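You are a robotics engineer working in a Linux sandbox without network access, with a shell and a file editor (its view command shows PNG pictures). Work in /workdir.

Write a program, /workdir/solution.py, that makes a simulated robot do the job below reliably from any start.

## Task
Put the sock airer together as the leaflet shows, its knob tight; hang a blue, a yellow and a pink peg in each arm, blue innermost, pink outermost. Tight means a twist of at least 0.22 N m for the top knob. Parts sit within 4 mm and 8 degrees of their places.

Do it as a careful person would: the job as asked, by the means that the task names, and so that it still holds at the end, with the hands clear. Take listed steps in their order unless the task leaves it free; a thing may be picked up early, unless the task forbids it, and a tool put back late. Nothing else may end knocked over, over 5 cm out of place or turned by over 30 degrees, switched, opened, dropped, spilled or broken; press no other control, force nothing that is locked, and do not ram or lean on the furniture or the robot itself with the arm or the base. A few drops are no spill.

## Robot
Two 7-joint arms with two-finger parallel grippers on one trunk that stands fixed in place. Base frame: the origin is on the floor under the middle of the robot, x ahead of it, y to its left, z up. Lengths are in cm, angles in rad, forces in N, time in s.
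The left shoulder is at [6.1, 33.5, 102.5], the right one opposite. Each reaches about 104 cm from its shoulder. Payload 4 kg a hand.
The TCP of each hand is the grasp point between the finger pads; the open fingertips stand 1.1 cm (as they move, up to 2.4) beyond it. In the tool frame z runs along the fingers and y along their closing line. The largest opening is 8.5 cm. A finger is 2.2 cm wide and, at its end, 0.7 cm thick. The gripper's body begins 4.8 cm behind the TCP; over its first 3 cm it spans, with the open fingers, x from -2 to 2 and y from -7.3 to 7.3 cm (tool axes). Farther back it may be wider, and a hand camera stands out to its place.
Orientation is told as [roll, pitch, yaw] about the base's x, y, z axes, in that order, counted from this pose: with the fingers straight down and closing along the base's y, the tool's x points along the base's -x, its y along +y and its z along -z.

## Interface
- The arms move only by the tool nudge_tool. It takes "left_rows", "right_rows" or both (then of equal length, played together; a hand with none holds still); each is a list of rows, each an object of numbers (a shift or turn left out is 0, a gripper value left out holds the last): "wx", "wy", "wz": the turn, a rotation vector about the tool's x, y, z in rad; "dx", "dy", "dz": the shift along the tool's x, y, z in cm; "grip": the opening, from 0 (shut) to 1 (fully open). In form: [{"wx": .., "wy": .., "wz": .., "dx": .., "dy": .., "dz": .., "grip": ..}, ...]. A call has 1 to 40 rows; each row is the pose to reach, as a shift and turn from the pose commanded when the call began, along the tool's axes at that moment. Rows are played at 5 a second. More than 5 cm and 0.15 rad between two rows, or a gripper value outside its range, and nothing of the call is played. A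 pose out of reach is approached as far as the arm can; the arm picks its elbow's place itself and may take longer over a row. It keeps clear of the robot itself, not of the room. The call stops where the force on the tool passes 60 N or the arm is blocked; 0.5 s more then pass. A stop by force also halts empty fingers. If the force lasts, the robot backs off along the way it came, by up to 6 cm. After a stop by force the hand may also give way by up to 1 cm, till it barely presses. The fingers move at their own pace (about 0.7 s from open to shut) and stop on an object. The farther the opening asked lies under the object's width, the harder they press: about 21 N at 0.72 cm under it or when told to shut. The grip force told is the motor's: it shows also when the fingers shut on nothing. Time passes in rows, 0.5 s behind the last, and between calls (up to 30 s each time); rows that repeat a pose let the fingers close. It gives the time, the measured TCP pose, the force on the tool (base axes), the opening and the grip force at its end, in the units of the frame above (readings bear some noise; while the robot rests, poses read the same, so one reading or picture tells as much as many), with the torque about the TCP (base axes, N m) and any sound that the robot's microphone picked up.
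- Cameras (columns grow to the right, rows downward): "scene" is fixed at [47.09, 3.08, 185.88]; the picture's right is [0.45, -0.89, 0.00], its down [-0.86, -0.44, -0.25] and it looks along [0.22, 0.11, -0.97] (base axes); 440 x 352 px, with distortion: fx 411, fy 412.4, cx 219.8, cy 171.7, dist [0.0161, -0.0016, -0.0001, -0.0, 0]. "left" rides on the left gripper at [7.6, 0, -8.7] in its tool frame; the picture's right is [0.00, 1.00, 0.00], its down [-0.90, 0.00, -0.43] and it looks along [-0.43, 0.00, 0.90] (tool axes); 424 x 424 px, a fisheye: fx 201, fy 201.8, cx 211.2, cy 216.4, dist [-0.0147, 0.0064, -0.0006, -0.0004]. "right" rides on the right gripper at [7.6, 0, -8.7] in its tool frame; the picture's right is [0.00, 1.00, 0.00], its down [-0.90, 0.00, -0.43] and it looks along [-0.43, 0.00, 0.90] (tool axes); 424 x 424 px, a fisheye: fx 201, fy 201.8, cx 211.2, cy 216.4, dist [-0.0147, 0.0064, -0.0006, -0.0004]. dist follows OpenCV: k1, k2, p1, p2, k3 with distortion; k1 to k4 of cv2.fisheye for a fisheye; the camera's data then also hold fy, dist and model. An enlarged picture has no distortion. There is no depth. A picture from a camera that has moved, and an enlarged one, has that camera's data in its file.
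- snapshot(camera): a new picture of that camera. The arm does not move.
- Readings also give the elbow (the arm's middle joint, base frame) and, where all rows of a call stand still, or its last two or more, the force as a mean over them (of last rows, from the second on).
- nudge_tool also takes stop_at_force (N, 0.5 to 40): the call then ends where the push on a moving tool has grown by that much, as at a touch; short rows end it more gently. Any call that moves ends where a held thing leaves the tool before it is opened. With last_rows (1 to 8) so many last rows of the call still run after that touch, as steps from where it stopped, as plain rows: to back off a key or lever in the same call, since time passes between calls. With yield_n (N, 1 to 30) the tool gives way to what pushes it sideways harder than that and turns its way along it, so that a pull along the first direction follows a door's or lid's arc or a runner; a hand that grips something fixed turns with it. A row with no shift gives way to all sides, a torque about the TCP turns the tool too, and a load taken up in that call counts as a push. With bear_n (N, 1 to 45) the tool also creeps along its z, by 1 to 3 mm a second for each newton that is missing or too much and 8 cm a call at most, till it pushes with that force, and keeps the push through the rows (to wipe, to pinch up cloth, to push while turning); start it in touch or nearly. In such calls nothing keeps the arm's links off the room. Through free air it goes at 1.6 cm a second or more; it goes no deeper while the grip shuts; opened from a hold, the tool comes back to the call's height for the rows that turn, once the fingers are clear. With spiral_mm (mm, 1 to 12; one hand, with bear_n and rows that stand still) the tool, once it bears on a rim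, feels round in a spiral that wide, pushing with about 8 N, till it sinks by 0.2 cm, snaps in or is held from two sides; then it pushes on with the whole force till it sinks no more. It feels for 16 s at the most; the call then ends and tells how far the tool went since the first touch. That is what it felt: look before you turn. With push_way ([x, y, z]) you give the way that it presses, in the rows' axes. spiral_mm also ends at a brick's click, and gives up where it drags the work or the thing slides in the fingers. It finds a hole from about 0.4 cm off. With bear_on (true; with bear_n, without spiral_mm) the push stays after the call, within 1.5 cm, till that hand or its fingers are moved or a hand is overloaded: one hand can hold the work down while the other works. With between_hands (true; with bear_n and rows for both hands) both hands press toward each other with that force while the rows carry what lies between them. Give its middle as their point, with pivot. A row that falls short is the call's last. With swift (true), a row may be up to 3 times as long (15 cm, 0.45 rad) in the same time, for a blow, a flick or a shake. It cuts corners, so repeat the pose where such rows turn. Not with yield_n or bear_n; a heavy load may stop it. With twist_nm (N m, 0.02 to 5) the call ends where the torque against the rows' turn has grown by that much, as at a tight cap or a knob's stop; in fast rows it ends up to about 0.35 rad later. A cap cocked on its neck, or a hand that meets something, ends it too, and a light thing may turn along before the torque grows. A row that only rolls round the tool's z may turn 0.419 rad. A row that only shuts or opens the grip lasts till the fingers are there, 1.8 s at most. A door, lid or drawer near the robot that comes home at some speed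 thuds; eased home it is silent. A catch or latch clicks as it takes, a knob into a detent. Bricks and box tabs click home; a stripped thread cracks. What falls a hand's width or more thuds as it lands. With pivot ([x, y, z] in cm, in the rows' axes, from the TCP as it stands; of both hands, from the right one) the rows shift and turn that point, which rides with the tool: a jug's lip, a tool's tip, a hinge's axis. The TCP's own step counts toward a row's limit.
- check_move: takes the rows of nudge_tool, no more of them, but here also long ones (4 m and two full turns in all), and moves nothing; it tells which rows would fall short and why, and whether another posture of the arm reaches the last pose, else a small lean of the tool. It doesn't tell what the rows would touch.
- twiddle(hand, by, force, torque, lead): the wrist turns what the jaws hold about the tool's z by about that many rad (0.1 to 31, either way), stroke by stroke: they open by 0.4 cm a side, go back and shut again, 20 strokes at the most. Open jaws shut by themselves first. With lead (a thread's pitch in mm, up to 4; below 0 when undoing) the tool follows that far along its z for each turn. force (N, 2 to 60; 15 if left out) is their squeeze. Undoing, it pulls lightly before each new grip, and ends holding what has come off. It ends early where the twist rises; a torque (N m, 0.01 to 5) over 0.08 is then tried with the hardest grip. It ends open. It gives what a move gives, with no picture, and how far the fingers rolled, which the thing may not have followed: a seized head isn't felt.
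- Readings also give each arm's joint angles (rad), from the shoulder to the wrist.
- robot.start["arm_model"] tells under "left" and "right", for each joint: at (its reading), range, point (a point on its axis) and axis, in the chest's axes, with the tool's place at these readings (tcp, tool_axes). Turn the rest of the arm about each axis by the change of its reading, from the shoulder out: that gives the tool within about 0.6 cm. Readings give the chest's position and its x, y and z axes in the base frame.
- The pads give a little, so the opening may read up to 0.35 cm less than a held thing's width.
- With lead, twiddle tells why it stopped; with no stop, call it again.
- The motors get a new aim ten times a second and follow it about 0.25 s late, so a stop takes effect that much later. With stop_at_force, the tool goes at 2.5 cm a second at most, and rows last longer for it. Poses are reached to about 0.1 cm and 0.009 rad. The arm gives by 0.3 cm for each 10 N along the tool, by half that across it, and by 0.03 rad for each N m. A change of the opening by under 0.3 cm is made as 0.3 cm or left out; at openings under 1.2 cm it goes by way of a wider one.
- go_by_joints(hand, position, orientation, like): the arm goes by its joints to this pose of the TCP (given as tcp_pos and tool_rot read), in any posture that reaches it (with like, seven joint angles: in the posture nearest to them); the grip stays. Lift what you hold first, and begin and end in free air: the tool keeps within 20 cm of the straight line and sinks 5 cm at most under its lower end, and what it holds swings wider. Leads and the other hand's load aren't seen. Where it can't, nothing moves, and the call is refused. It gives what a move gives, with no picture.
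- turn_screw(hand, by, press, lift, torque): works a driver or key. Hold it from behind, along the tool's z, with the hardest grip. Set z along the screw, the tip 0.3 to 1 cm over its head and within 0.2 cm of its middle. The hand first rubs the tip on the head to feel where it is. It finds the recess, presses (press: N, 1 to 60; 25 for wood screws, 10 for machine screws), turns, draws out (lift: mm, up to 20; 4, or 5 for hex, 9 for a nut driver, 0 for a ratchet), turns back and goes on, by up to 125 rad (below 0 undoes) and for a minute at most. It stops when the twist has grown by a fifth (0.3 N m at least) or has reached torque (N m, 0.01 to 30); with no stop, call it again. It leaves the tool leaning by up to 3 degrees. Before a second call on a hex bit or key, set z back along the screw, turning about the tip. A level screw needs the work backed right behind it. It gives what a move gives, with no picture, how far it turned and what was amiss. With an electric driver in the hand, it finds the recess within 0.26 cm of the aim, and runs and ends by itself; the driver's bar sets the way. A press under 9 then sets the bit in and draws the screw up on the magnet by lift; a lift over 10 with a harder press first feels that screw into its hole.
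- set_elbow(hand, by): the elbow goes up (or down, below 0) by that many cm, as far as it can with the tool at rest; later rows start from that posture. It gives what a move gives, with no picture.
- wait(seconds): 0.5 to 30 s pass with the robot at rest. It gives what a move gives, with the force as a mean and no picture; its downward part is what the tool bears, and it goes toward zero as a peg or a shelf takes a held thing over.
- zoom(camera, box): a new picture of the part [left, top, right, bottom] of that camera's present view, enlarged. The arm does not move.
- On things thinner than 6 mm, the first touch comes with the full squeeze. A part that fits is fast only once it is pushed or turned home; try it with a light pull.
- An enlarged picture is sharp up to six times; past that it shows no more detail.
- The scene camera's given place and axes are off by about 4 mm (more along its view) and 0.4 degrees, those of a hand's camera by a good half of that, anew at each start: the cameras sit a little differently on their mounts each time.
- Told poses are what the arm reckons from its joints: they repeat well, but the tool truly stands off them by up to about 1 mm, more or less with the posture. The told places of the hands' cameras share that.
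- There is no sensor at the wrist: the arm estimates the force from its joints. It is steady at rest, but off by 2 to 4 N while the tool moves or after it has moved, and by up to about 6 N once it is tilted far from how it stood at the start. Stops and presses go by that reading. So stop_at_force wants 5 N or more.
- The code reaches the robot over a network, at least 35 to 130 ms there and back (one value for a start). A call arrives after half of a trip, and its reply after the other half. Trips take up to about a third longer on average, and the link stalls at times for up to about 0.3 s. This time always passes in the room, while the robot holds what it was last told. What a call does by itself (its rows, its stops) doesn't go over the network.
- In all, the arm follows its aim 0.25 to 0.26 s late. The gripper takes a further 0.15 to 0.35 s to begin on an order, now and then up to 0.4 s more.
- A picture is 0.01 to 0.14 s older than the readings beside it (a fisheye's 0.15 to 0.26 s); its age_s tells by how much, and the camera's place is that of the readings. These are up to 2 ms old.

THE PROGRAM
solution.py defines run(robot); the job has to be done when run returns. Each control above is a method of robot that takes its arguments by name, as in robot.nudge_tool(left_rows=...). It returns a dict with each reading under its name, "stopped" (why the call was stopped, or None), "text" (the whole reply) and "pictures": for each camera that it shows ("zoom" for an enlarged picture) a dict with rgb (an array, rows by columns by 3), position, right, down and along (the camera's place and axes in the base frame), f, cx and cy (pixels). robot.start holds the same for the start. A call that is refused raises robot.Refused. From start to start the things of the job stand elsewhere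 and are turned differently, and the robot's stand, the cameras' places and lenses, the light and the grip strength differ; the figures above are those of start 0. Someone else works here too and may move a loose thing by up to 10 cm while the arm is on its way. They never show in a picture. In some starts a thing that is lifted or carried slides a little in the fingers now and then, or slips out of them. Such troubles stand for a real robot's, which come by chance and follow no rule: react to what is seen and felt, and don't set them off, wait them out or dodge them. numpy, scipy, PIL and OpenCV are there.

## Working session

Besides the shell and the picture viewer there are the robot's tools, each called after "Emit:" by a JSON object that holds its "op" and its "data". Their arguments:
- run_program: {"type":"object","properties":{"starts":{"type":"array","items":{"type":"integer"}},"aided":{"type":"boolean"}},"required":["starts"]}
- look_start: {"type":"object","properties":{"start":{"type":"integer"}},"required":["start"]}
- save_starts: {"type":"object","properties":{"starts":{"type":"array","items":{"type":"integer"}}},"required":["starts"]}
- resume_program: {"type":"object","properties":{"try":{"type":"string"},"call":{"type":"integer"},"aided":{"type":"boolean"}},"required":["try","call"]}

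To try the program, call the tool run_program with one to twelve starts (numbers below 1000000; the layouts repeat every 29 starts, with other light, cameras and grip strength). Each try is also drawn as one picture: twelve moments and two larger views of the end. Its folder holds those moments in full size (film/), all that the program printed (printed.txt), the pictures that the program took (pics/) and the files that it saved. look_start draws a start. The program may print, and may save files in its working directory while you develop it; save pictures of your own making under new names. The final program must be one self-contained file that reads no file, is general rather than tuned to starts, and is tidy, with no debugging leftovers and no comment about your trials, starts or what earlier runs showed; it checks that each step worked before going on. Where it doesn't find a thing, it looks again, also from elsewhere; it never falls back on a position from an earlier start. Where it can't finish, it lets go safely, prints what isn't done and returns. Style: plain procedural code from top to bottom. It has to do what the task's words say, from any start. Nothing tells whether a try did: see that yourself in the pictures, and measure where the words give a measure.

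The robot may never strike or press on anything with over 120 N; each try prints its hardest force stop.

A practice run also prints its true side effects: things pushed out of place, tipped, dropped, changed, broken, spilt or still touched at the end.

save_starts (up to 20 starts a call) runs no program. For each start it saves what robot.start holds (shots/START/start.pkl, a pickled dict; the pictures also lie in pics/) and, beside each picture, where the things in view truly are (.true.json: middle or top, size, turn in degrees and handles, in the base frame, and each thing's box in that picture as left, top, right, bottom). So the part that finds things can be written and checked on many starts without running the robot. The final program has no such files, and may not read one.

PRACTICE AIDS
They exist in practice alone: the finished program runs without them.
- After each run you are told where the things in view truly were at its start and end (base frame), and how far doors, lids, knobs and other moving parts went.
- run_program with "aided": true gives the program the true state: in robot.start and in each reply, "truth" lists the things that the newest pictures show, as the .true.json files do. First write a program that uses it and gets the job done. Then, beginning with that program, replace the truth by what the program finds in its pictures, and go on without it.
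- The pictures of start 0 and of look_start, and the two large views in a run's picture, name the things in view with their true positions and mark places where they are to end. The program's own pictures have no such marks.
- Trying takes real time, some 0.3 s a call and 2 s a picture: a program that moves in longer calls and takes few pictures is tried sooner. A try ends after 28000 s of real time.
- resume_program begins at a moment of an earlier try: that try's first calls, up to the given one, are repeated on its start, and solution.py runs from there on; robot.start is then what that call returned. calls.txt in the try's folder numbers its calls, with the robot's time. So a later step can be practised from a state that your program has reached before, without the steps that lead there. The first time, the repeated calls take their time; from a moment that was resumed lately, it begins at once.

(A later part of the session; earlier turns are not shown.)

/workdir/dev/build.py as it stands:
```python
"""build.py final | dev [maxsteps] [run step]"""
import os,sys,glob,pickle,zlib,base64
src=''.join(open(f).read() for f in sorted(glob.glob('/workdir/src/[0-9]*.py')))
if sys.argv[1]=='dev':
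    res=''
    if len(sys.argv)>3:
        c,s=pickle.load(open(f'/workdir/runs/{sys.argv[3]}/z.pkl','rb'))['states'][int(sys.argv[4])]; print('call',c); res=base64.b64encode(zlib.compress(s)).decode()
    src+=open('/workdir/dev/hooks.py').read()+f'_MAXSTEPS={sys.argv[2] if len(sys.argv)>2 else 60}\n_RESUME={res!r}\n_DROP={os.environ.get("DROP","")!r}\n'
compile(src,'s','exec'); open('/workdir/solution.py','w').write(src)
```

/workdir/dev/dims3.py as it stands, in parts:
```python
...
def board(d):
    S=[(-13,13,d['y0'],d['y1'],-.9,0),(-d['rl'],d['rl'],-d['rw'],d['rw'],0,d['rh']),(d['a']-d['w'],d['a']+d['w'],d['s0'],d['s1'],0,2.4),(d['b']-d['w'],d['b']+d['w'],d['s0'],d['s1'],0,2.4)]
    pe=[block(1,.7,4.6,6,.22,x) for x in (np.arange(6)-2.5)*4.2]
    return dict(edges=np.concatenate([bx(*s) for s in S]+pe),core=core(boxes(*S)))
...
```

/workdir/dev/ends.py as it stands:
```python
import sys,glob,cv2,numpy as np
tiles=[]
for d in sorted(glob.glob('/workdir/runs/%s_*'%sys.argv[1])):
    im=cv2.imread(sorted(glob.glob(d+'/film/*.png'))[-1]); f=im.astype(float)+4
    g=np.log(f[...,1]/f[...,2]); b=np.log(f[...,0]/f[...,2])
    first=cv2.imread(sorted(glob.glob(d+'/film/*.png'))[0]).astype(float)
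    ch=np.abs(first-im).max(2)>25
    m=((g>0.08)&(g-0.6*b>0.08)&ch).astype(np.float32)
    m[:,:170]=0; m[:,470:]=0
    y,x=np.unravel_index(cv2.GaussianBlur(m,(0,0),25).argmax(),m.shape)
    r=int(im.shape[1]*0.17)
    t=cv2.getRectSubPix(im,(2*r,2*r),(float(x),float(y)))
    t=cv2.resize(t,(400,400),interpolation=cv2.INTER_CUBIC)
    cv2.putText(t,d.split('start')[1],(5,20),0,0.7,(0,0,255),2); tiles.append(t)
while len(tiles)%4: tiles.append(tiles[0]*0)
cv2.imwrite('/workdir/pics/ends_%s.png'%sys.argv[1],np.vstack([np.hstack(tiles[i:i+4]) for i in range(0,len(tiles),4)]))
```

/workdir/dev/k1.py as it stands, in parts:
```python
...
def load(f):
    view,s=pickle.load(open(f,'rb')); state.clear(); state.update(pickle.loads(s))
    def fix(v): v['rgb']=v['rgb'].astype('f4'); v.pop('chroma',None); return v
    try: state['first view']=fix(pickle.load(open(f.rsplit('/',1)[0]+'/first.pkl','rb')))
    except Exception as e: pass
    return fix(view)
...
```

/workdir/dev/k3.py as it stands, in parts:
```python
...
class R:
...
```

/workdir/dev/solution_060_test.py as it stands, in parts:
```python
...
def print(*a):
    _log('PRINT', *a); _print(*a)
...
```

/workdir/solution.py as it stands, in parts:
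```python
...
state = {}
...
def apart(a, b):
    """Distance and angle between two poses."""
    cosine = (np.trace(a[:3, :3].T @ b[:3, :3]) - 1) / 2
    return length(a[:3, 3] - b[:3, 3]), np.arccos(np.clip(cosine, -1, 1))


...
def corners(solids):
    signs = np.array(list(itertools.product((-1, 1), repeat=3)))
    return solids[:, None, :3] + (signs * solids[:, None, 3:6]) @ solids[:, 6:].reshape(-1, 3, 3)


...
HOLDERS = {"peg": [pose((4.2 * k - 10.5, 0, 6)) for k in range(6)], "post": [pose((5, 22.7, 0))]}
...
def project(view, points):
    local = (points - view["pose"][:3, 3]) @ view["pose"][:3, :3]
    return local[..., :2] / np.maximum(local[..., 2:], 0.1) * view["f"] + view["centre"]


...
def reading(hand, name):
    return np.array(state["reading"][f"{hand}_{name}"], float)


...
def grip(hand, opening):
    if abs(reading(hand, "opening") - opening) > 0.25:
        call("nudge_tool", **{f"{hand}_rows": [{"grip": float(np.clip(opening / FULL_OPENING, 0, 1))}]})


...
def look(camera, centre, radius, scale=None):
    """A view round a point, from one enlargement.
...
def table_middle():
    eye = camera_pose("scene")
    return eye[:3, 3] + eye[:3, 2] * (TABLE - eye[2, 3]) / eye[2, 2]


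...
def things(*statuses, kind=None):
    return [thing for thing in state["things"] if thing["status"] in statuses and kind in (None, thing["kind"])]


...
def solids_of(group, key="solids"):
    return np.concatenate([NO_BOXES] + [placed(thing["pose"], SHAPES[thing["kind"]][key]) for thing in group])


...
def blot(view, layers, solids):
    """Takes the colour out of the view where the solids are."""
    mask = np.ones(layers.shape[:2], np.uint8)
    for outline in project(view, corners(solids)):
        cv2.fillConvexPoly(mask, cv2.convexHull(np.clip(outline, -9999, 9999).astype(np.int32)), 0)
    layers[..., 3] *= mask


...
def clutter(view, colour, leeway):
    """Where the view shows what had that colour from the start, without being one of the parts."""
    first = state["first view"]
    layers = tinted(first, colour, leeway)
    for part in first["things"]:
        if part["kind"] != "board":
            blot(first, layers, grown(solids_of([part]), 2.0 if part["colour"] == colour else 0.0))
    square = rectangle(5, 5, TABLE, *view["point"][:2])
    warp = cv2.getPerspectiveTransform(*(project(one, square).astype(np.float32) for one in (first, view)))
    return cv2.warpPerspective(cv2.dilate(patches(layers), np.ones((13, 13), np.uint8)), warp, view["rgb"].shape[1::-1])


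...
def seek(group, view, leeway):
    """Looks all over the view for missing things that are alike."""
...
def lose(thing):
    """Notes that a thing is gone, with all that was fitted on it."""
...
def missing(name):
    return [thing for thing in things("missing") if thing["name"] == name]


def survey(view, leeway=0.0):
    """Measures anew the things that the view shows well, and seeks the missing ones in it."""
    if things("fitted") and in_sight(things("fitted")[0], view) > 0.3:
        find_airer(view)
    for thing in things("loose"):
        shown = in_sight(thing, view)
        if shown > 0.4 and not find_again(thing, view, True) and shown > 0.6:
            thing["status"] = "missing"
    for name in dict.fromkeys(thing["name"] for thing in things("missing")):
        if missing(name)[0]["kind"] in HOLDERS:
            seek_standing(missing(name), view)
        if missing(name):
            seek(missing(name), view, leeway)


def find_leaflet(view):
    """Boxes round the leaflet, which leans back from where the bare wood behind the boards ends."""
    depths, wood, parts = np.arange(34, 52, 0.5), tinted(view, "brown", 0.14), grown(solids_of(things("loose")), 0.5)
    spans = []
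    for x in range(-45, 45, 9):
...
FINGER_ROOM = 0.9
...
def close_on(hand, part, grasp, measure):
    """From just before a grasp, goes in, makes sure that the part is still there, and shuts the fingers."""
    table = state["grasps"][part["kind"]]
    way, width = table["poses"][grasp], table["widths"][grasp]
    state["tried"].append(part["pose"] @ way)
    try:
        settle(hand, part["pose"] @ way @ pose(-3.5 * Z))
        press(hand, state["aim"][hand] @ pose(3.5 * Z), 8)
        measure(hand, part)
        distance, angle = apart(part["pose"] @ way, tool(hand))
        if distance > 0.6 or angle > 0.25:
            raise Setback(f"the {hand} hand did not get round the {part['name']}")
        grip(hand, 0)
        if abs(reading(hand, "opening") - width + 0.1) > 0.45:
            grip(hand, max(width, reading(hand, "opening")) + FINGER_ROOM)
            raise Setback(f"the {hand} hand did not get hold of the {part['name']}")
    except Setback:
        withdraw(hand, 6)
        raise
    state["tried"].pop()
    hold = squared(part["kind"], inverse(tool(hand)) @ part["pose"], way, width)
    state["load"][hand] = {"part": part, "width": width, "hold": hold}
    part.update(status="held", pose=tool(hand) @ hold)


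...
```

View /workdir/pics/k4.png

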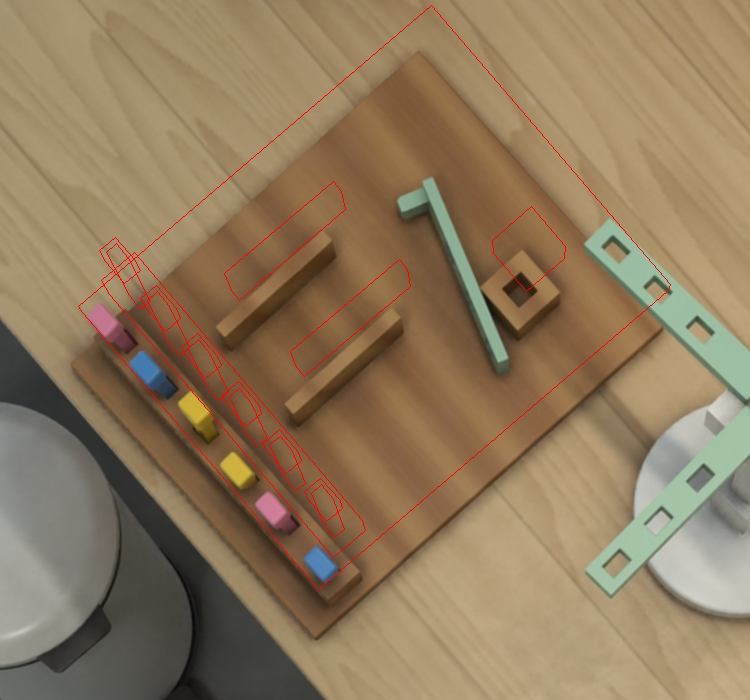

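```bash
cd /workdir; python - <<'E'
import sys
sys.path.insert(0,'dev'); from ed import *
sub('''        if part["kind"] != "board":
            blot(first,''','''        if part["colour"] == colour or part["kind"] != "board":
            blot(first,''')
sub('''            seek(missing(name), view, leeway)


''','''            seek(missing(name), view, leeway)
    for stand in things("fixed"):
        places = [board["pose"] @ place for board in state["things"][:2] for place in HOLDERS["post"]]
        stand["pose"] = min(places, key=lambda place: apart(place, stand["pose"])[0])


''')
E
python dev/build.py final; grep -n "HOLDERS =" -A3 solution.py; grep -n '"stand"' solution.py
cat > dev/k5.py <<'E'
import pickle,sys
from PIL import Image
src=open('/workdir/dev/k3.py').read().split("if __name__")[0]; exec(src)
view,s=pickle.load(open('/tmp/k3.pkl','rb')); state.update(s); r=R(); state['robot']=r
n=int(sys.argv[1])
if n!=472:
    r.n=n; view=look("scene", table_middle(), 70, 14)
print('stand',things('fixed')[0]['pose'].round(2)[:2])
for t in things('loose'):
    if t['kind'] in('arm','post','hub','foot'): lose(t); t['status']='gone'
[t for t in state['things'] if t['kind']=='arm'][0]['status']='missing'
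survey(view)
print(n,[(t['name'],t['status'],t['standing'],t['pose'][:3,3].round(1).tolist()) for t in state['things'] if t['status']!='gone' and (t['pose'][1,3]>-45)])
print('stand',things('fixed')[0]['pose'].round(2)[:2])
if n==472:
  u=project(view,np.array([77.3,-29,74.])).astype(int)
  im=np.clip(view['rgb'],0,255).astype(np.uint8).copy()
  for t in things('loose','fixed'):
    for o in project(view,corners(solids_of([t]))): cv2.polylines(im,[cv2.convexHull(o.astype(np.int32))],True,(255,0,0),1)
  Image.fromarray(im[max(u[1]-300,0):u[1]+400,max(u[0]-450,0):u[0]+300]).save('/workdir/pics/k4.png')
E
for n in 335 384 472; do python dev/k5.py $n > /tmp/k5_$n.txt 2>&1 & done; wait; cat /tmp/k5_*.txt
```

```text
296:HOLDERS = {"peg": [pose((4.2 * k - 10.5, 0, 6)) for k in range(6)], "post": [pose((5, 22.7, 0))]}
297-
298-
299-def fingertip(opening):
293:          "stand": blocks_shape((-1.8, 1.8, -1.8, 1.8, 0, 1.7)),
2215:            add_thing("stand", "brown", post["pose"], "fixed")
stand [[ -0.7    0.71  -0.    81.43]
 [ -0.71  -0.7    0.   -34.2 ]]
335 [('board', 'loose', False, [68.6, -14.5, 72.9]), ('blue peg', 'loose', True, [73.1, -10.0, 78.9]), ('blue peg', 'loose', True, [61.2, -22.0, 78.9]), ('yellow peg', 'loose', True, [70.1, -13.0, 78.9]), ('yellow peg', 'loose', True, [67.1, -16.0, 78.9]), ('pink peg', 'loose', True, [76.1, -7.0, 78.9]), ('pink peg', 'loose', True, [64.2, -19.0, 78.9]), ('arm', 'loose', False, [86.2, -14.2, 73.9]), ('stand', 'fixed', False, [81.2, -34.1, 72.9])]
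stand [[ -0.7    0.71  -0.    81.24]
 [ -0.71  -0.7   -0.   -34.07]]
stand [[ -0.7    0.71  -0.    81.43]
 [ -0.71  -0.7    0.   -34.2 ]]
384 [('board', 'loose', False, [64.9, -14.3, 72.9]), ('blue peg', 'loose', True, [68.9, -9.3, 78.9]), ('blue peg', 'loose', True, [56.8, -22.1, 78.9]), ('yellow peg', 'loose', True, [66.4, -12.8, 78.9]), ('yellow peg', 'loose', True, [62.6, -16.0, 78.9]), ('pink peg', 'loose', True, [60.2, -18.5, 78.9]), ('pink peg', 'loose', True, [71.9, -6.3, 78.9]), ('arm', 'loose', False, [83.6, -13.8, 74.1]), ('stand', 'fixed', False, [77.9, -33.6, 72.9])]
stand [[ -0.69   0.73  -0.    77.89]
 [ -0.73  -0.69  -0.   -33.6 ]]
stand [[ -0.7    0.71  -0.    81.43]
 [ -0.71  -0.7    0.   -34.2 ]]
472 [('board', 'loose', False, [64.9, -14.4, 72.9]), ('blue peg', 'loose', True, [68.9, -9.4, 78.9]), ('blue peg', 'loose', True, [56.9, -22.2, 78.9]), ('yellow peg', 'loose', True, [66.5, -12.9, 78.9]), ('yellow peg', 'loose', True, [62.7, -16.0, 78.9]), ('pink peg', 'loose', True, [60.2, -18.6, 78.9]), ('pink peg', 'loose', True, [71.9, -6.3, 78.9]), ('arm', 'loose', False, [79.0, -29.9, 74.1]), ('stand', 'fixed', False, [78.0, -33.7, 72.9])]
stand [[ -0.69   0.73  -0.    77.97]
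 [ -0.73  -0.69  -0.   -33.66]]
```

View /workdir/pics/k4.png

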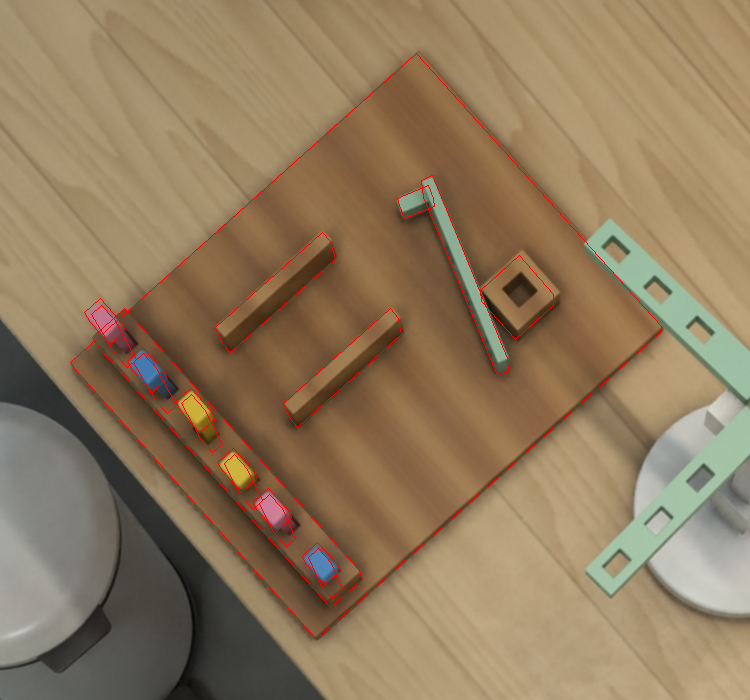

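```bash
cd /workdir; python - <<'E'
import sys
sys.path.insert(0,'dev'); from ed import *
sub('''grip(hand, max(width, reading(hand, "opening")) + FINGER_ROOM)''','''grip(hand, max(table["openings"][grasp], reading(hand, "opening") + FINGER_ROOM))''')
E
python dev/build.py final; diff dev/solution_058.py solution.py; sed -n '/^def grip/,/^def /p' solution.py; awk 'length>120' solution.py | wc -l; python -m pyflakes solution.py 2>&1 | head; cp solution.py dev/solution_063.py; rm -rf dev/src_063; cp -r src dev/src_063; python dev/ends.py 062; rm -rf runs/062_start*/pics; df -h /workdir | tail -1
```

```text
995c995,997
<     blot(first, layers, grown(solids_of(thing for thing in first["things"] if thing["colour"] == colour), 2.0))
---
>     for part in first["things"]:
>         if part["colour"] == colour or part["kind"] != "board":
>             blot(first, layers, grown(solids_of([part]), 2.0 if part["colour"] == colour else 0.0))
1101a1104,1106
>     for stand in things("fixed"):
>         places = [board["pose"] @ place for board in state["things"][:2] for place in HOLDERS["post"]]
>         stand["pose"] = min(places, key=lambda place: apart(place, stand["pose"])[0])
1390c1395
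< def passing_costs(part, giver, after):
---
> def passing_costs(part, after):
1418c1423
<             onward = after[1 - side] if passes == 1 else passing_costs(part, OTHER[hand], after[side])
---
>             onward = after[1 - side] if passes == 1 else passing_costs(part, after[side])
1785c1790
<             grip(hand, max(width, reading(hand, "opening")) + FINGER_ROOM)
---
>             grip(hand, max(table["openings"][grasp], reading(hand, "opening") + FINGER_ROOM))
1798c1803
<     kind, table = part["kind"], state["grasps"][part["kind"]]
---
>     table = state["grasps"][part["kind"]]
2076c2081,2082
<     if kind == "peg" and np.isinf(height_in_seat(hand, part, seat)):
---
>     seen = height_in_seat(hand, part, seat) if kind == "peg" else 0
>     if np.isinf(seen):
2082c2088
<     for force, enough in [(30, FLUSH)] + [(34, HOME)] * 3:
---
>     for force, enough in [(30, FLUSH if seen < FLUSH else 0)] + [(34, HOME)] * 3:
2168c2174
<     """Takes the hands out of the way and surveys the table; a missing part is also sought from nearby."""
---
>     """Surveys the table with the hands aside; a missing part is also sought from nearby, each time from elsewhere."""
2176c2182,2184
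<     for hand, x, y in itertools.product(HANDS, (28, 8), (8, 26)):
---
>     spots = collections.deque(itertools.product(HANDS, (28, 8), (8, 26)))
>     spots.rotate(3 * (attempt - 1))
>     for hand, x, y in spots:
def grip(hand, opening):
    if abs(reading(hand, "opening") - opening) > 0.25:
        call("nudge_tool", **{f"{hand}_rows": [{"grip": float(np.clip(opening / FULL_OPENING, 0, 1))}]})


def told_pose(picture):
0
python3.13: No module named pyflakes
/dev/vda        252G  5.2G   76G   7% /
```

Emit:
{"op": "run_program", "data": {"starts": [382,383,384,385,386,387,388,389,390,391,404,405]}}

```text
start 382: the program ran to its end; ended at 1314 s after 716 calls; force stops 0; side effects: none; picture: runs/063_start382/film.png
truly, at the start (base frame, cm): airer foot middle [68.2, 9.6, 74.6], turned -88.0 degrees; square post middle [80.3, 36.9, 81.8], turned -101.0 degrees; square hub middle [79.7, -11.5, 74.0], turned 179.0 degrees; slotted arm middle [67.2, 31.5, 72.9], turned 130.0 degrees; slotted arm middle [66.0, 51.6, 74.7], turned -94.0 degrees; slotted arm middle [64.5, -20.9, 74.6], turned 79.0 degrees; slotted arm middle [71.2, -22.9, 73.9], turned -97.0 degrees; pink airer peg middle [60.9, 56.4, 75.9], turned -101.0 degrees; blue airer peg middle [60.1, 52.2, 75.9], turned -101.0 degrees; yellow airer peg middle [59.3, 48.1, 75.9], turned -101.0 degrees; yellow airer peg middle [58.5, 44.0, 75.9], turned -101.0 degrees; pink airer peg middle [57.7, 39.9, 75.9], turned -101.0 degrees; blue airer peg middle [57.0, 35.7, 75.9], turned -101.0 degrees; yellow airer peg middle [58.1, -8.0, 75.9], turned -90.0 degrees; pink airer peg middle [58.1, -12.2, 75.9], turned -90.0 degrees; blue airer peg middle [58.1, -16.4, 75.9], turned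 -90.0 degrees
truly, at the end (base frame, cm): airer foot middle [61.7, 13.6, 74.6], turned -96.0 degrees; square post middle [61.6, 13.6, 83.1], turned -96.0 degrees; square hub middle [61.6, 13.6, 88.8], turned -96.0 degrees; slotted arm middle [62.7, 21.5, 89.3], turned 82.0 degrees; slotted arm middle [53.7, 14.4, 89.3], turned 174.0 degrees; slotted arm middle [69.6, 12.7, 89.3], turned -7.0 degrees; slotted arm middle [60.9, 5.6, 89.3], turned -95.0 degrees; pink airer peg middle [48.6, 14.9, 89.1], turned 174.0 degrees; blue airer peg middle [62.5, 19.7, 89.1], turned 83.0 degrees; yellow airer peg middle [71.3, 12.4, 89.1], turned 174.0 degrees; yellow airer peg middle [62.9, 23.2, 89.1], turned 83.0 degrees; pink airer peg middle [63.4, 26.6, 89.1], turned -97.0 degrees; blue airer peg middle [55.5, 14.3, 89.1], turned 174.0 degrees; yellow airer peg middle [52.0, 14.6, 89.1], turned -6.0 degrees; pink airer peg middle [74.8, 12.1, 89.1], turned -6.0 degrees; blue airer peg middle [67.8, 12.8, 89.1], turned -7.0 degrees
The sock airer is complete.

start 383: the program ran to its end; ended at 1431 s after 819 calls; force stops 0; side effects: none; picture: runs/063_start383/film.png
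truly, at the start (base frame, cm): airer foot middle [49.3, 53.9, 74.6], turned 78.0 degrees; square post middle [33.0, 82.5, 81.8], turned -40.0 degrees; square hub middle [79.0, 28.6, 74.0], turned -94.0 degrees; slotted arm middle [30.4, 67.4, 73.4], turned -128.0 degrees; slotted arm middle [11.6, 84.7, 72.9], turned 38.0 degrees; slotted arm middle [61.0, 27.4, 74.7], turned 125.0 degrees; slotted arm middle [63.9, 34.4, 74.7], turned -43.0 degrees; pink airer peg middle [6.5, 75.2, 75.9], turned -40.0 degrees; blue airer peg middle [9.7, 72.5, 75.9], turned -40.0 degrees; yellow airer peg middle [12.9, 69.7, 75.9], turned -40.0 degrees; yellow airer peg middle [16.1, 67.0, 75.9], turned -40.0 degrees; pink airer peg middle [19.3, 64.3, 75.9], turned -40.0 degrees; blue airer peg middle [22.5, 61.6, 75.9], turned -40.0 degrees; yellow airer peg middle [49.4, 30.1, 75.9], turned -43.0 degrees; pink airer peg middle [52.5, 27.3, 75.9], turned -43.0 degrees; blue airer peg middle [55.6, 24.4, 75.9], turned -43.0 degrees
truly, at the end (base frame, cm): airer foot middle [49.4, 53.9, 74.6], turned 78.0 degrees; square post middle [49.4, 53.9, 83.1], turned -102.0 degrees; square hub middle [49.4, 53.9, 88.8], turned -102.0 degrees; slotted arm middle [47.8, 46.1, 89.3], turned -101.0 degrees; slotted arm middle [51.1, 61.8, 89.3], turned 78.0 degrees; slotted arm middle [57.2, 52.2, 89.3], turned -12.0 degrees; slotted arm middle [41.5, 55.6, 89.3], turned 168.0 degrees; pink airer peg middle [52.2, 66.9, 89.2], turned -102.0 degrees; blue airer peg middle [48.1, 47.9, 89.1], turned -102.0 degrees; yellow airer peg middle [39.9, 56.0, 89.1], turned 168.0 degrees; yellow airer peg middle [58.9, 51.9, 89.1], turned 167.0 degrees; pink airer peg middle [46.8, 40.9, 89.1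], turned -102.0 degrees; blue airer peg middle [50.7, 60.0, 89.1], turned -103.0 degrees; yellow airer peg middle [47.4, 44.5, 89.1], turned 77.0 degrees; pink airer peg middle [62.3, 51.1, 89.2], turned -13.0 degrees; blue airer peg middle [55.5, 52.6, 89.1], turned -14.0 degrees
Trying again: the pink peg left the left hand.
Trying again: the pink peg left the left hand.
The sock airer is complete.

start 384: the program ran to its end; ended at 1350 s after 717 calls; force stops 0; side effects: none; picture: runs/063_start384/film.png
truly, at the start (base frame, cm): airer foot middle [72.7, 15.2, 74.6], turned -69.0 degrees; square post middle [80.2, 44.8, 81.8], turned -91.0 degrees; square hub middle [79.0, -5.4, 74.0], turned -76.0 degrees; slotted arm middle [70.2, 43.0, 73.4], turned -141.0 degrees; slotted arm middle [74.2, 60.5, 72.9], turned -62.0 degrees; slotted arm middle [81.3, -22.5, 72.9], turned -173.0 degrees; slotted arm middle [65.8, -16.2, 74.6], turned 45.0 degrees; pink airer peg middle [57.7, 60.5, 75.9], turned -91.0 degrees; blue airer peg middle [57.6, 56.3, 75.9], turned -91.0 degrees; yellow airer peg middle [57.6, 52.1, 75.9], turned -91.0 degrees; yellow airer peg middle [57.5, 47.9, 75.9], turned -91.0 degrees; pink airer peg middle [57.5, 43.7, 75.9], turned -91.0 degrees; blue airer peg middle [57.4, 39.5, 75.9], turned -91.0 degrees; yellow airer peg middle [56.0, -2.7, 75.9], turned -86.0 degrees; pink airer peg middle [56.3, -6.8, 75.9], turned -86.0 degrees; blue airer peg middle [56.6, -11.0, 75.9], turned -86.0 degrees
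truly, at the end (base frame, cm): airer foot middle [68.1, 20.9, 74.6], turned -59.0 degrees; square post middle [68.1, 20.9, 83.1], turned -59.0 degrees; square hub middle [68.1, 20.9, 88.8], turned -60.0 degrees; slotted arm middle [64.1, 27.9, 89.3], turned 119.0 degrees; slotted arm middle [75.0, 24.9, 89.3], turned 30.0 degrees; slotted arm middle [61.2, 16.8, 89.3], turned -149.0 degrees; slotted arm middle [72.1, 14.0, 89.3], turned -60.0 degrees; pink airer peg middle [61.7, 32.5, 89.1], turned 120.0 degrees; blue airer peg middle [65.1, 26.3, 89.1], turned 119.0 degrees; yellow airer peg middle [63.3, 29.4, 89.1], turned 120.0 degrees; yellow airer peg middle [59.7, 16.0, 89.1], turned -150.0 degrees; pink airer peg middle [74.8, 9.4, 89.2], turned -60.0 degrees; blue airer peg middle [62.8, 17.8, 89.1], turned -150.0 degrees; yellow airer peg middle [76.5, 25.7, 89.1], turned 30.0 degrees; pink airer peg middle [56.8, 14.2, 89.1], turned 30.0 degrees; blue airer peg middle [71.2, 15.5, 89.1], turned -61.0 degrees
The sock airer is complete.

start 385: the program ran to its end; ended at 1450 s after 791 calls; force stops 0; side effects: none; picture: runs/063_start385/film.png
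truly, at the start (base frame, cm): airer foot middle [72.3, 11.8, 74.6], turned 129.0 degrees; square post middle [80.2, 41.7, 81.8], turned -86.0 degrees; square hub middle [74.8, -31.0, 74.0], turned 16.0 degrees; slotted arm middle [69.5, 40.3, 74.3], turned 169.0 degrees; slotted arm middle [70.0, 32.2, 73.0], turned -142.0 degrees; slotted arm middle [64.4, -21.0, 74.0], turned -92.0 degrees; slotted arm middle [83.5, -16.6, 72.9], turned 178.0 degrees; pink airer peg middle [56.5, 55.6, 75.9], turned -86.0 degrees; blue airer peg middle [56.7, 51.4, 75.9], turned -86.0 degrees; yellow airer peg middle [57.0, 47.2, 75.9], turned -86.0 degrees; yellow airer peg middle [57.3, 43.0, 75.9], turned -86.0 degrees; pink airer peg middle [57.6, 38.8, 75.9], turned -86.0 degrees; blue airer peg middle [57.9, 34.6, 75.9], turned -86.0 degrees; yellow airer peg middle [60.1, -8.5, 75.9], turned -92.0 degrees; pink airer peg middle [60.0, -12.7, 75.9], turned -92.0 degrees; blue airer peg middle [59.9, -16.9, 75.9], turned -92.0 degrees
truly, at the end (base frame, cm): airer foot middle [61.8, 13.1, 74.6], turned 91.0 degrees; square post middle [61.8, 13.1, 83.1], turned -89.0 degrees; square hub middle [61.8, 13.1, 88.8], turned 1.0 degrees; slotted arm middle [61.8, 21.2, 89.3], turned 90.0 degrees; slotted arm middle [53.8, 13.0, 89.3], turned -179.0 degrees; slotted arm middle [69.8, 13.2, 89.3], turned 0.0 degrees; slotted arm middle [62.0, 5.1, 89.3], turned -89.0 degrees; pink airer peg middle [61.8, 26.3, 89.1], turned 90.0 degrees; blue airer peg middle [61.8, 19.3, 89.1], turned 90.0 degrees; yellow airer peg middle [71.5, 13.2, 89.1], turned -180.0 degrees; yellow airer peg middle [61.8, 22.8, 89.1], turned 90.0 degrees; pink airer peg middle [48.6, 12.9, 89.1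], turned -179.0 degrees; blue airer peg middle [55.6, 13.0, 89.1], turned 0.0 degrees; yellow airer peg middle [52.1, 13.0, 89.1], turned 0.0 degrees; pink airer peg middle [75.0, 13.2, 89.2], turned 0.0 degrees; blue airer peg middle [68.0, 13.2, 89.2], turned 0.0 degrees
Trying again: the right hand did not get round the arm.
The sock airer is complete.

start 386: the program ran to its end; ended at 1531 s after 842 calls; force stops 0; side effects: none; picture: runs/063_start386/film.png
truly, at the start (base frame, cm): airer foot middle [75.5, 13.1, 74.6], turned 148.0 degrees; square post middle [80.2, 39.6, 81.8], turned -88.0 degrees; square hub middle [77.3, -10.9, 74.0], turned 101.0 degrees; slotted arm middle [65.9, 39.3, 74.6], turned 87.0 degrees; slotted arm middle [66.9, 54.9, 72.9], turned -150.0 degrees; slotted arm middle [63.4, -26.7, 72.9], turned 85.0 degrees; slotted arm middle [79.8, -16.4, 73.4], turned 2.0 degrees; pink airer peg middle [56.9, 54.2, 75.9], turned -88.0 degrees; blue airer peg middle [57.1, 50.0, 75.9], turned -88.0 degrees; yellow airer peg middle [57.2, 45.8, 75.9], turned -88.0 degrees; yellow airer peg middle [57.4, 41.6, 75.9], turned -88.0 degrees; pink airer peg middle [57.6, 37.4, 75.9], turned -88.0 degrees; blue airer peg middle [57.7, 33.2, 75.9], turned -88.0 degrees; yellow airer peg middle [57.4, -8.2, 75.9], turned -88.0 degrees; pink airer peg middle [57.6, -12.4, 75.9], turned -88.0 degrees; blue airer peg middle [57.7, -16.6, 75.9], turned -88.0 degrees
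truly, at the end (base frame, cm): airer foot middle [62.9, 12.9, 74.6], turned -179.0 degrees; square post middle [62.9, 12.9, 83.1], turned -89.0 degrees; square hub middle [62.9, 12.9, 88.8], turned 90.0 degrees; slotted arm middle [62.9, 4.9, 89.3], turned -90.0 degrees; slotted arm middle [54.8, 12.9, 89.3], turned -179.0 degrees; slotted arm middle [62.9, 21.0, 89.3], turned 90.0 degrees; slotted arm middle [70.9, 12.9, 89.3], turned -1.0 degrees; pink airer peg middle [49.7, 12.8, 89.1], turned -179.0 degrees; blue airer peg middle [62.9, 19.1, 89.1], turned 90.0 degrees; yellow airer peg middle [72.6, 12.8, 89.1], turned 180.0 degrees; yellow airer peg middle [62.9, 22.7, 89.1], turned 91.0 degrees; pink airer peg middle [62.9, 26.2, 89.2], turned 90.0 degrees; blue airer peg middle [56.7, 12.9, 89.1], turned 1.0 degrees; yellow airer peg middle [53.2, 12.8, 89.1], turned 1.0 degrees; pink airer peg middle [76.1, 12.8, 89.2], turned 0.0 degrees; blue airer peg middle [69.1, 12.9, 89.1], turned -1.0 degrees
Trying again: the arm left the left hand.
Trying again: the arm left the left hand.
Trying again: the arm left the left hand.
The sock airer is complete.

start 387: the program ran to its end; ended at 1564 s after 917 calls; force stops 0; side effects: none; picture: runs/063_start387/film.png
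truly, at the start (base frame, cm): airer foot middle [73.9, 13.0, 74.6], turned 106.0 degrees; square post middle [79.3, 39.6, 81.8], turned -88.0 degrees; square hub middle [80.0, -11.3, 74.0], turned -78.0 degrees; slotted arm middle [70.2, 46.1, 74.0], turned 46.0 degrees; slotted arm middle [68.0, 30.6, 72.9], turned 26.0 degrees; slotted arm middle [64.5, -26.6, 72.9], turned 115.0 degrees; slotted arm middle [70.5, -14.9, 74.7], turned -88.0 degrees; pink airer peg middle [56.1, 54.3, 75.9], turned -88.0 degrees; blue airer peg middle [56.2, 50.1, 75.9], turned -88.0 degrees; yellow airer peg middle [56.4, 45.9, 75.9], turned -88.0 degrees; yellow airer peg middle [56.5, 41.7, 75.9], turned -88.0 degrees; pink airer peg middle [56.7, 37.5, 75.9], turned -88.0 degrees; blue airer peg middle [56.8, 33.3, 75.9], turned -88.0 degrees; yellow airer peg middle [57.2, -7.7, 75.9], turned -88.0 degrees; pink airer peg middle [57.3, -11.9, 75.9], turned -88.0 degrees; blue airer peg middle [57.5, -16.1, 75.9], turned -88.0 degrees
truly, at the end (base frame, cm): airer foot middle [62.3, 13.1, 74.6], turned 92.0 degrees; square post middle [62.3, 13.1, 83.1], turned -88.0 degrees; square hub middle [62.3, 13.1, 88.8], turned -89.0 degrees; slotted arm middle [54.3, 13.0, 89.3], turned -179.0 degrees; slotted arm middle [62.3, 21.1, 89.3], turned 90.0 degrees; slotted arm middle [70.4, 13.2, 89.3], turned 0.0 degrees; slotted arm middle [62.5, 5.1, 89.3], turned -88.0 degrees; pink airer peg middle [49.1, 12.9, 89.1], turned -179.0 degrees; blue airer peg middle [56.2, 13.0, 89.1], turned -180.0 degrees; yellow airer peg middle [62.3, 22.8, 89.1], turned 90.0 degrees; yellow airer peg middle [72.1, 13.2, 89.1], turned -179.0 degrees; pink airer peg middle [62.4, 26.3,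 89.1], turned 91.0 degrees; blue airer peg middle [62.3, 19.3, 89.1], turned -90.0 degrees; yellow airer peg middle [52.6, 12.9, 89.1], turned 1.0 degrees; pink airer peg middle [75.6, 13.2, 89.2], turned -180.0 degrees; blue airer peg middle [68.5, 13.1, 89.1], turned 1.0 degrees
Trying again: the arm left the left hand.
Trying again: the yellow peg left the left hand.
Trying again: the pink peg left the left hand.
Trying again: the left hand did not get where it was sent.
The sock airer is complete.

start 388: the program ran to its end; ended at 1411 s after 764 calls; force stops 0; side effects: none; picture: runs/063_start388/film.png
truly, at the start (base frame, cm): airer foot middle [74.1, 7.6, 74.6], turned -128.0 degrees; square post middle [82.2, 37.4, 81.8], turned -93.0 degrees; square hub middle [70.6, -32.2, 73.9], turned 121.0 degrees; slotted arm middle [55.1, 29.4, 72.5], turned -87.0 degrees; slotted arm middle [73.6, 39.9, 74.2], turned -67.0 degrees; slotted arm middle [63.5, -15.8, 74.7], turned -90.0 degrees; slotted arm middle [69.0, -15.8, 74.7], turned -90.0 degrees; pink airer peg middle [60.4, 54.2, 75.9], turned -93.0 degrees; blue airer peg middle [60.2, 50.0, 75.9], turned -93.0 degrees; yellow airer peg middle [59.9, 45.8, 75.9], turned -93.0 degrees; yellow airer peg middle [59.7, 41.6, 75.9], turned -93.0 degrees; pink airer peg middle [59.4, 37.4, 75.9], turned -93.0 degrees; blue airer peg middle [59.2, 33.2, 75.9], turned -93.0 degrees; yellow airer peg middle [56.0, -8.1, 75.9], turned -90.0 degrees; pink airer peg middle [56.0, -12.3, 75.9], turned -90.0 degrees; blue airer peg middle [56.0, -16.5, 75.9], turned -90.0 degrees
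truly, at the end (base frame, cm): airer foot middle [63.1, 12.4, 74.6], turned -91.0 degrees; square post middle [63.1, 12.4, 83.1], turned -92.0 degrees; square hub middle [63.1, 12.4, 88.8], turned -92.0 degrees; slotted arm middle [71.1, 12.1, 89.3], turned -2.0 degrees; slotted arm middle [63.5, 20.4, 89.3], turned 87.0 degrees; slotted arm middle [62.9, 4.4, 89.3], turned -91.0 degrees; slotted arm middle [55.1, 12.7, 89.3], turned 178.0 degrees; pink airer peg middle [63.7, 25.6, 89.1], turned 87.0 degrees; blue airer peg middle [63.4, 18.6, 89.1], turned 88.0 degrees; yellow airer peg middle [72.8, 12.0, 89.1], turned 177.0 degrees; yellow airer peg middle [53.4, 12.8, 89.2], turned 178.0 degrees; pink airer peg middle [50.0, 12.9, 89.1], turned 178.0 degrees; blue airer peg middle [57.0, 12.6, 89.1], turned 178.0 degrees; yellow airer peg middle [63.6, 22.1, 89.2], turned -92.0 degrees; pink airer peg middle [76.3, 11.8, 89.1], turned -2.0 degrees; blue airer peg middle [69.3, 12.1, 89.1], turned -2.0 degrees
The sock airer is complete.

start 389: the program ran to its end; ended at 1333 s after 707 calls; force stops 0; side effects: none; picture: runs/063_start389/film.png
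truly, at the start (base frame, cm): airer foot middle [65.8, 9.7, 74.6], turned -58.0 degrees; square post middle [83.4, 37.8, 81.8], turned -94.0 degrees; square hub middle [79.5, -31.2, 74.0], turned 83.0 degrees; slotted arm middle [80.2, 54.6, 72.9], turned -50.0 degrees; slotted arm middle [73.8, 29.7, 73.0], turned -119.0 degrees; slotted arm middle [85.7, -13.6, 73.0], turned 15.0 degrees; slotted arm middle [64.6, -21.9, 74.6], turned 94.0 degrees; pink airer peg middle [61.9, 55.0, 75.9], turned -94.0 degrees; blue airer peg middle [61.6, 50.8, 75.9], turned -94.0 degrees; yellow airer peg middle [61.2, 46.6, 75.9], turned -94.0 degrees; yellow airer peg middle [60.9, 42.4, 75.9], turned -94.0 degrees; pink airer peg middle [60.6, 38.2, 75.9], turned -94.0 degrees; blue airer peg middle [60.3, 34.0, 75.9], turned -94.0 degrees; yellow airer peg middle [57.6, -7.0, 75.9], turned -93.0 degrees; pink airer peg middle [57.4, -11.2, 75.9], turned -93.0 degrees; blue airer peg middle [57.2, -15.4, 75.9], turned -93.0 degrees
truly, at the end (base frame, cm): airer foot middle [62.2, 13.2, 74.6], turned -93.0 degrees; square post middle [62.2, 13.2, 83.1], turned -93.0 degrees; square hub middle [62.2, 13.2, 88.8], turned 86.0 degrees; slotted arm middle [61.9, 5.2, 89.3], turned -92.0 degrees; slotted arm middle [54.2, 13.7, 89.3], turned 176.0 degrees; slotted arm middle [70.3, 12.7, 89.3], turned -4.0 degrees; slotted arm middle [62.9, 21.2, 89.3], turned 85.0 degrees; pink airer peg middle [49.1, 14.0, 89.1], turned 177.0 degrees; blue airer peg middle [56.1, 13.6, 89.1], turned 176.0 degrees; yellow airer peg middle [72.0, 12.5, 89.1], turned 176.0 degrees; yellow airer peg middle [63.0, 22.9, 89.1], turned 86.0 degrees; pink airer peg middle [63.4, 26.4, 89.2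], turned 86.0 degrees; blue airer peg middle [62.7, 19.4, 89.1], turned 85.0 degrees; yellow airer peg middle [52.6, 13.8, 89.1], turned 177.0 degrees; pink airer peg middle [75.4, 12.3, 89.2], turned -4.0 degrees; blue airer peg middle [68.5, 12.7, 89.1], turned -4.0 degrees
The sock airer is complete.

start 390: the program ran to its end; ended at 1351 s after 712 calls; force stops 0; side effects: none; picture: runs/063_start390/film.png
truly, at the start (base frame, cm): airer foot middle [76.4, 11.4, 74.6], turned -24.0 degrees; square post middle [82.0, 43.6, 81.8], turned -89.0 degrees; square hub middle [80.8, -7.5, 74.0], turned -80.0 degrees; slotted arm middle [72.3, 55.4, 74.7], turned 141.0 degrees; slotted arm middle [73.9, 34.0, 73.0], turned -114.0 degrees; slotted arm middle [64.3, -17.9, 73.9], turned -111.0 degrees; slotted arm middle [76.2, -12.1, 74.3], turned -92.0 degrees; pink airer peg middle [59.2, 58.9, 75.9], turned -89.0 degrees; blue airer peg middle [59.2, 54.7, 75.9], turned -89.0 degrees; yellow airer peg middle [59.3, 50.5, 75.9], turned -89.0 degrees; yellow airer peg middle [59.3, 46.3, 75.9], turned -89.0 degrees; pink airer peg middle [59.4, 42.1, 75.9], turned -89.0 degrees; blue airer peg middle [59.4, 37.9, 75.9], turned -89.0 degrees; yellow airer peg middle [58.1, -3.0, 75.9], turned -90.0 degrees; pink airer peg middle [58.1, -7.2, 75.9], turned -90.0 degrees; blue airer peg middle [58.1, -11.4, 75.9], turned -90.0 degrees
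truly, at the end (base frame, cm): airer foot middle [67.9, 17.2, 74.6], turned -59.0 degrees; square post middle [67.9, 17.2, 83.2], turned -59.0 degrees; square hub middle [67.9, 17.2, 88.8], turned -60.0 degrees; slotted arm middle [61.0, 13.2, 89.3], turned -149.0 degrees; slotted arm middle [64.0, 24.3, 89.3], turned 119.0 degrees; slotted arm middle [74.8, 21.2, 89.3], turned 30.0 degrees; slotted arm middle [71.9, 10.3, 89.3], turned -60.0 degrees; pink airer peg middle [56.5, 10.5, 89.1], turned -150.0 degrees; blue airer peg middle [62.6, 14.1, 89.1], turned -150.0 degrees; yellow airer peg middle [59.5, 12.3, 89.1], turned -150.0 degrees; yellow airer peg middle [76.3, 22.1, 89.1], turned 30.0 degrees; pink airer peg middle [79.4, 23.8, 89.1], turned 30.0 degrees; blue airer peg middle [64.9, 22.6, 89.1], turned 119.0 degrees; yellow airer peg middle [63.2, 25.8, 89.1], turned -61.0 degrees; pink airer peg middle [61.5, 28.8, 89.1], turned -60.0 degrees; blue airer peg middle [73.3, 20.3, 89.1], turned 30.0 degrees
The sock airer is complete.

start 391: the program ran to its end; ended at 1567 s after 859 calls; force stops 0; side effects: none; picture: runs/063_start391/film.png
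truly, at the start (base frame, cm): airer foot middle [73.0, 19.8, 74.6], turned 18.0 degrees; square post middle [89.8, 51.4, 81.8], turned -81.0 degrees; square hub middle [85.9, -1.2, 74.0], turned -161.0 degrees; slotted arm middle [78.7, 41.0, 73.0], turned -64.0 degrees; slotted arm middle [78.9, 65.6, 74.2], turned -95.0 degrees; slotted arm middle [70.6, -5.7, 74.7], turned -90.0 degrees; slotted arm middle [85.0, -12.7, 73.4], turned -8.0 degrees; pink airer peg middle [64.9, 63.2, 75.9], turned -81.0 degrees; blue airer peg middle [65.6, 59.0, 75.9], turned -81.0 degrees; yellow airer peg middle [66.2, 54.9, 75.9], turned -81.0 degrees; yellow airer peg middle [66.9, 50.7, 75.9], turned -81.0 degrees; pink airer peg middle [67.6, 46.6, 75.9], turned -81.0 degrees; blue airer peg middle [68.2, 42.4, 75.9], turned -81.0 degrees; yellow airer peg middle [63.1, 2.0, 75.9], turned -90.0 degrees; pink airer peg middle [63.1, -2.2, 75.9], turned -90.0 degrees; blue airer peg middle [63.1, -6.4, 75.9], turned -90.0 degrees
truly, at the end (base frame, cm): airer foot middle [67.9, 22.6, 74.6], turned 20.0 degrees; square post middle [67.9, 22.6, 83.1], turned -70.0 degrees; square hub middle [67.9, 22.6, 88.8], turned -162.0 degrees; slotted arm middle [70.3, 14.9, 89.3], turned -73.0 degrees; slotted arm middle [60.3, 20.0, 89.3], turned -161.0 degrees; slotted arm middle [65.6, 30.3, 89.3], turned 107.0 degrees; slotted arm middle [75.6, 25.1, 89.3], turned 18.0 degrees; pink airer peg middle [64.1, 35.2, 89.1], turned 106.0 degrees; blue airer peg middle [66.1, 28.5, 89.1], turned 106.0 degrees; yellow airer peg middle [58.7, 19.5, 89.1], turned -162.0 degrees; yellow airer peg middle [65.1, 31.9, 89.1], turned 107.0 degrees; pink airer peg middle [55.4, 18.4, 89.1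], turned -162.0 degrees; blue airer peg middle [62.1, 20.6, 89.1], turned -162.0 degrees; yellow airer peg middle [77.2, 25.6, 89.1], turned 18.0 degrees; pink airer peg middle [71.9, 10.0, 89.1], turned -73.0 degrees; blue airer peg middle [73.9, 24.5, 89.1], turned 17.0 degrees
Trying again: the pink peg left the left hand.
Trying again: the pink peg left the right hand.
The sock airer is complete.

start 404: the program ran to its end; ended at 1418 s after 815 calls; force stops 0; side effects: none; picture: runs/063_start404/film.png
truly, at the start (base frame, cm): airer foot middle [63.6, -50.2, 74.6], turned 50.0 degrees; square post middle [80.1, -34.1, 81.8], turned -135.0 degrees; square hub middle [44.9, -66.3, 74.0], turned -37.0 degrees; slotted arm middle [85.6, -13.4, 72.9], turned -65.0 degrees; slotted arm middle [67.7, -32.6, 72.9], turned -3.0 degrees; slotted arm middle [33.7, -61.1, 74.7], turned -137.0 degrees; slotted arm middle [33.3, -73.6, 74.3], turned 32.0 degrees; pink airer peg middle [75.0, -7.1, 75.9], turned -135.0 degrees; blue airer peg middle [72.1, -10.1, 75.9], turned -135.0 degrees; yellow airer peg middle [69.1, -13.1, 75.9], turned -135.0 degrees; yellow airer peg middle [66.1, -16.0, 75.9], turned -135.0 degrees; pink airer peg middle [63.2, -19.0, 75.9], turned -135.0 degrees; blue airer peg middle [60.2, -22.0, 75.9], turned -135.0 degrees; yellow airer peg middle [34.2, -50.4, 75.9], turned -137.0 degrees; pink airer peg middle [31.1, -53.3, 75.9], turned -137.0 degrees; blue airer peg middle [28.1, -56.1, 75.9], turned -137.0 degrees
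truly, at the end (base frame, cm): airer foot middle [63.6, -50.2, 74.6], turned 50.0 degrees; square post middle [63.6, -50.3, 83.1], turned -130.0 degrees; square hub middle [63.6, -50.3, 88.8], turned -41.0 degrees; slotted arm middle [68.8, -44.2, 89.3], turned 49.0 degrees; slotted arm middle [69.7, -55.5, 89.3], turned -40.0 degrees; slotted arm middle [57.5, -45.0, 89.3], turned 139.0 degrees; slotted arm middle [58.4, -56.4, 89.3], turned -130.0 degrees; pink airer peg middle [73.6, -58.9, 89.1], turned 140.0 degrees; blue airer peg middle [68.3, -54.3, 89.1], turned 141.0 degrees; yellow airer peg middle [71.0, -56.6, 89.1], turned 139.0 degrees; yellow airer peg middle [56.3, -43.8, 89.1], turned 139.0 degrees; pink airer peg middle [53.6, -41.5, 89.2], turned 139.0 degrees; blue airer peg middle [67.7, -45.5, 89.1], turned -131.0 degrees; yellow airer peg middle [57.3, -57.7, 89.1], turned -131.0 degrees; pink airer peg middle [55.0, -60.4, 89.1], turned -131.0 degrees; blue airer peg middle [58.9, -46.1, 89.1], turned 139.0 degrees
Trying again: the right hand did not get hold of the arm.
The sock airer is complete.

start 405: the program ran to its end; ended at 1396 s after 722 calls; force stops 0; side effects: none; picture: runs/063_start405/film.png
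truly, at the start (base frame, cm): airer foot middle [73.8, 9.8, 74.6], turned -119.0 degrees; square post middle [85.8, 37.5, 81.8], turned -90.0 degrees; square hub middle [86.4, -11.0, 74.0], turned -76.0 degrees; slotted arm middle [58.4, 30.2, 72.9], turned 79.0 degrees; slotted arm middle [79.0, 32.0, 73.0], turned -94.0 degrees; slotted arm middle [68.0, -22.5, 73.4], turned -85.0 degrees; slotted arm middle [91.4, -24.5, 73.1], turned 51.0 degrees; pink airer peg middle [63.1, 53.0, 75.9], turned -90.0 degrees; blue airer peg middle [63.1, 48.8, 75.9], turned -90.0 degrees; yellow airer peg middle [63.1, 44.6, 75.9], turned -90.0 degrees; yellow airer peg middle [63.1, 40.4, 75.9], turned -90.0 degrees; pink airer peg middle [63.1, 36.2, 75.9], turned -90.0 degrees; blue airer peg middle [63.1, 32.0, 75.9], turned -90.0 degrees; yellow airer peg middle [63.5, -8.1, 75.9], turned -86.0 degrees; pink airer peg middle [63.8, -12.3, 75.9], turned -86.0 degrees; blue airer peg middle [64.1, -16.5, 75.9], turned -86.0 degrees
truly, at the end (base frame, cm): airer foot middle [66.8, 12.1, 74.6], turned -88.0 degrees; square post middle [66.8, 12.1, 83.1], turned -88.0 degrees; square hub middle [66.8, 12.1, 88.8], turned -89.0 degrees; slotted arm middle [58.8, 11.9, 89.3], turned -179.0 degrees; slotted arm middle [67.1, 4.1, 89.3], turned -87.0 degrees; slotted arm middle [74.8, 12.3, 89.3], turned 1.0 degrees; slotted arm middle [66.6, 20.1, 89.3], turned 91.0 degrees; pink airer peg middle [53.6, 11.7, 89.1], turned -179.0 degrees; blue airer peg middle [66.7, 18.3, 89.1], turned 91.0 degrees; yellow airer peg middle [76.5, 12.3, 89.1], turned -179.0 degrees; yellow airer peg middle [66.7, 21.8, 89.1], turned 91.0 degrees; pink airer peg middle [66.5, 25.3, 89.1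], turned 91.0 degrees; blue airer peg middle [60.6, 11.9, 89.1], turned 1.0 degrees; yellow airer peg middle [57.1, 11.9, 89.1], turned -178.0 degrees; pink airer peg middle [67.4, -1.1, 89.1], turned -88.0 degrees; blue airer peg middle [67.1, 5.9, 89.1], turned -87.0 degrees
The sock airer is complete.
```

```bash
cd /workdir; cmp solution.py dev/solution_063.py && cmp solution.py runs/063_start382/solution.py && echo same; ls runs/063_start382; cat dev/ends.py; python dev/ends.py 063; ls -la pics/ends_063.png pics/ends_062.png; grep -nE "open\(|pickle|truth|imwrite|\.save\(|print\(|^import|^from" solution.py
```

```text
same
calls.txt
film
film.png
pics
printed.txt
solution.py
import sys,glob,cv2,numpy as np
tiles=[]
for d in sorted(glob.glob('/workdir/runs/%s_*'%sys.argv[1])):
    im=cv2.imread(sorted(glob.glob(d+'/film/*.png'))[-1]); f=im.astype(float)+4
    g=np.log(f[...,1]/f[...,2]); b=np.log(f[...,0]/f[...,2])
    first=cv2.imread(sorted(glob.glob(d+'/film/*.png'))[0]).astype(float)
    ch=np.abs(first-im).max(2)>25
    m=((g>0.08)&(g-0.6*b>0.08)&ch).astype(np.float32)
    m[:,:170]=0; m[:,470:]=0
    y,x=np.unravel_index(cv2.GaussianBlur(m,(0,0),25).argmax(),m.shape)
    r=int(im.shape[1]*0.17)
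    t=cv2.getRectSubPix(im,(2*r,2*r),(float(x),float(y)))
    t=cv2.resize(t,(400,400),interpolation=cv2.INTER_CUBIC)
    cv2.putText(t,d.split('start')[1],(5,20),0,0.7,(0,0,255),2); tiles.append(t)
while len(tiles)%4: tiles.append(tiles[0]*0)
cv2.imwrite('/workdir/pics/ends_%s.png'%sys.argv[1],np.vstack([np.hstack(tiles[i:i+4]) for i in range(0,len(tiles),4)]))
-rw-r--r-- 1 agent agent 2216460 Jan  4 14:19 pics/ends_062.png
-rw-r--r-- 1 agent agent 2146977 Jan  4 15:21 pics/ends_063.png
6:import collections
7:import itertools
9:import cv2
10:import numpy as np
11:from scipy.spatial.transform import Rotation
2238:            print(f"Trying again: {trouble}.")
2256:            print(f"Trying again: {trouble}.")
2268:    print("Not done: " + ", ".join(left_over) if left_over else "The sock airer is complete.")
```

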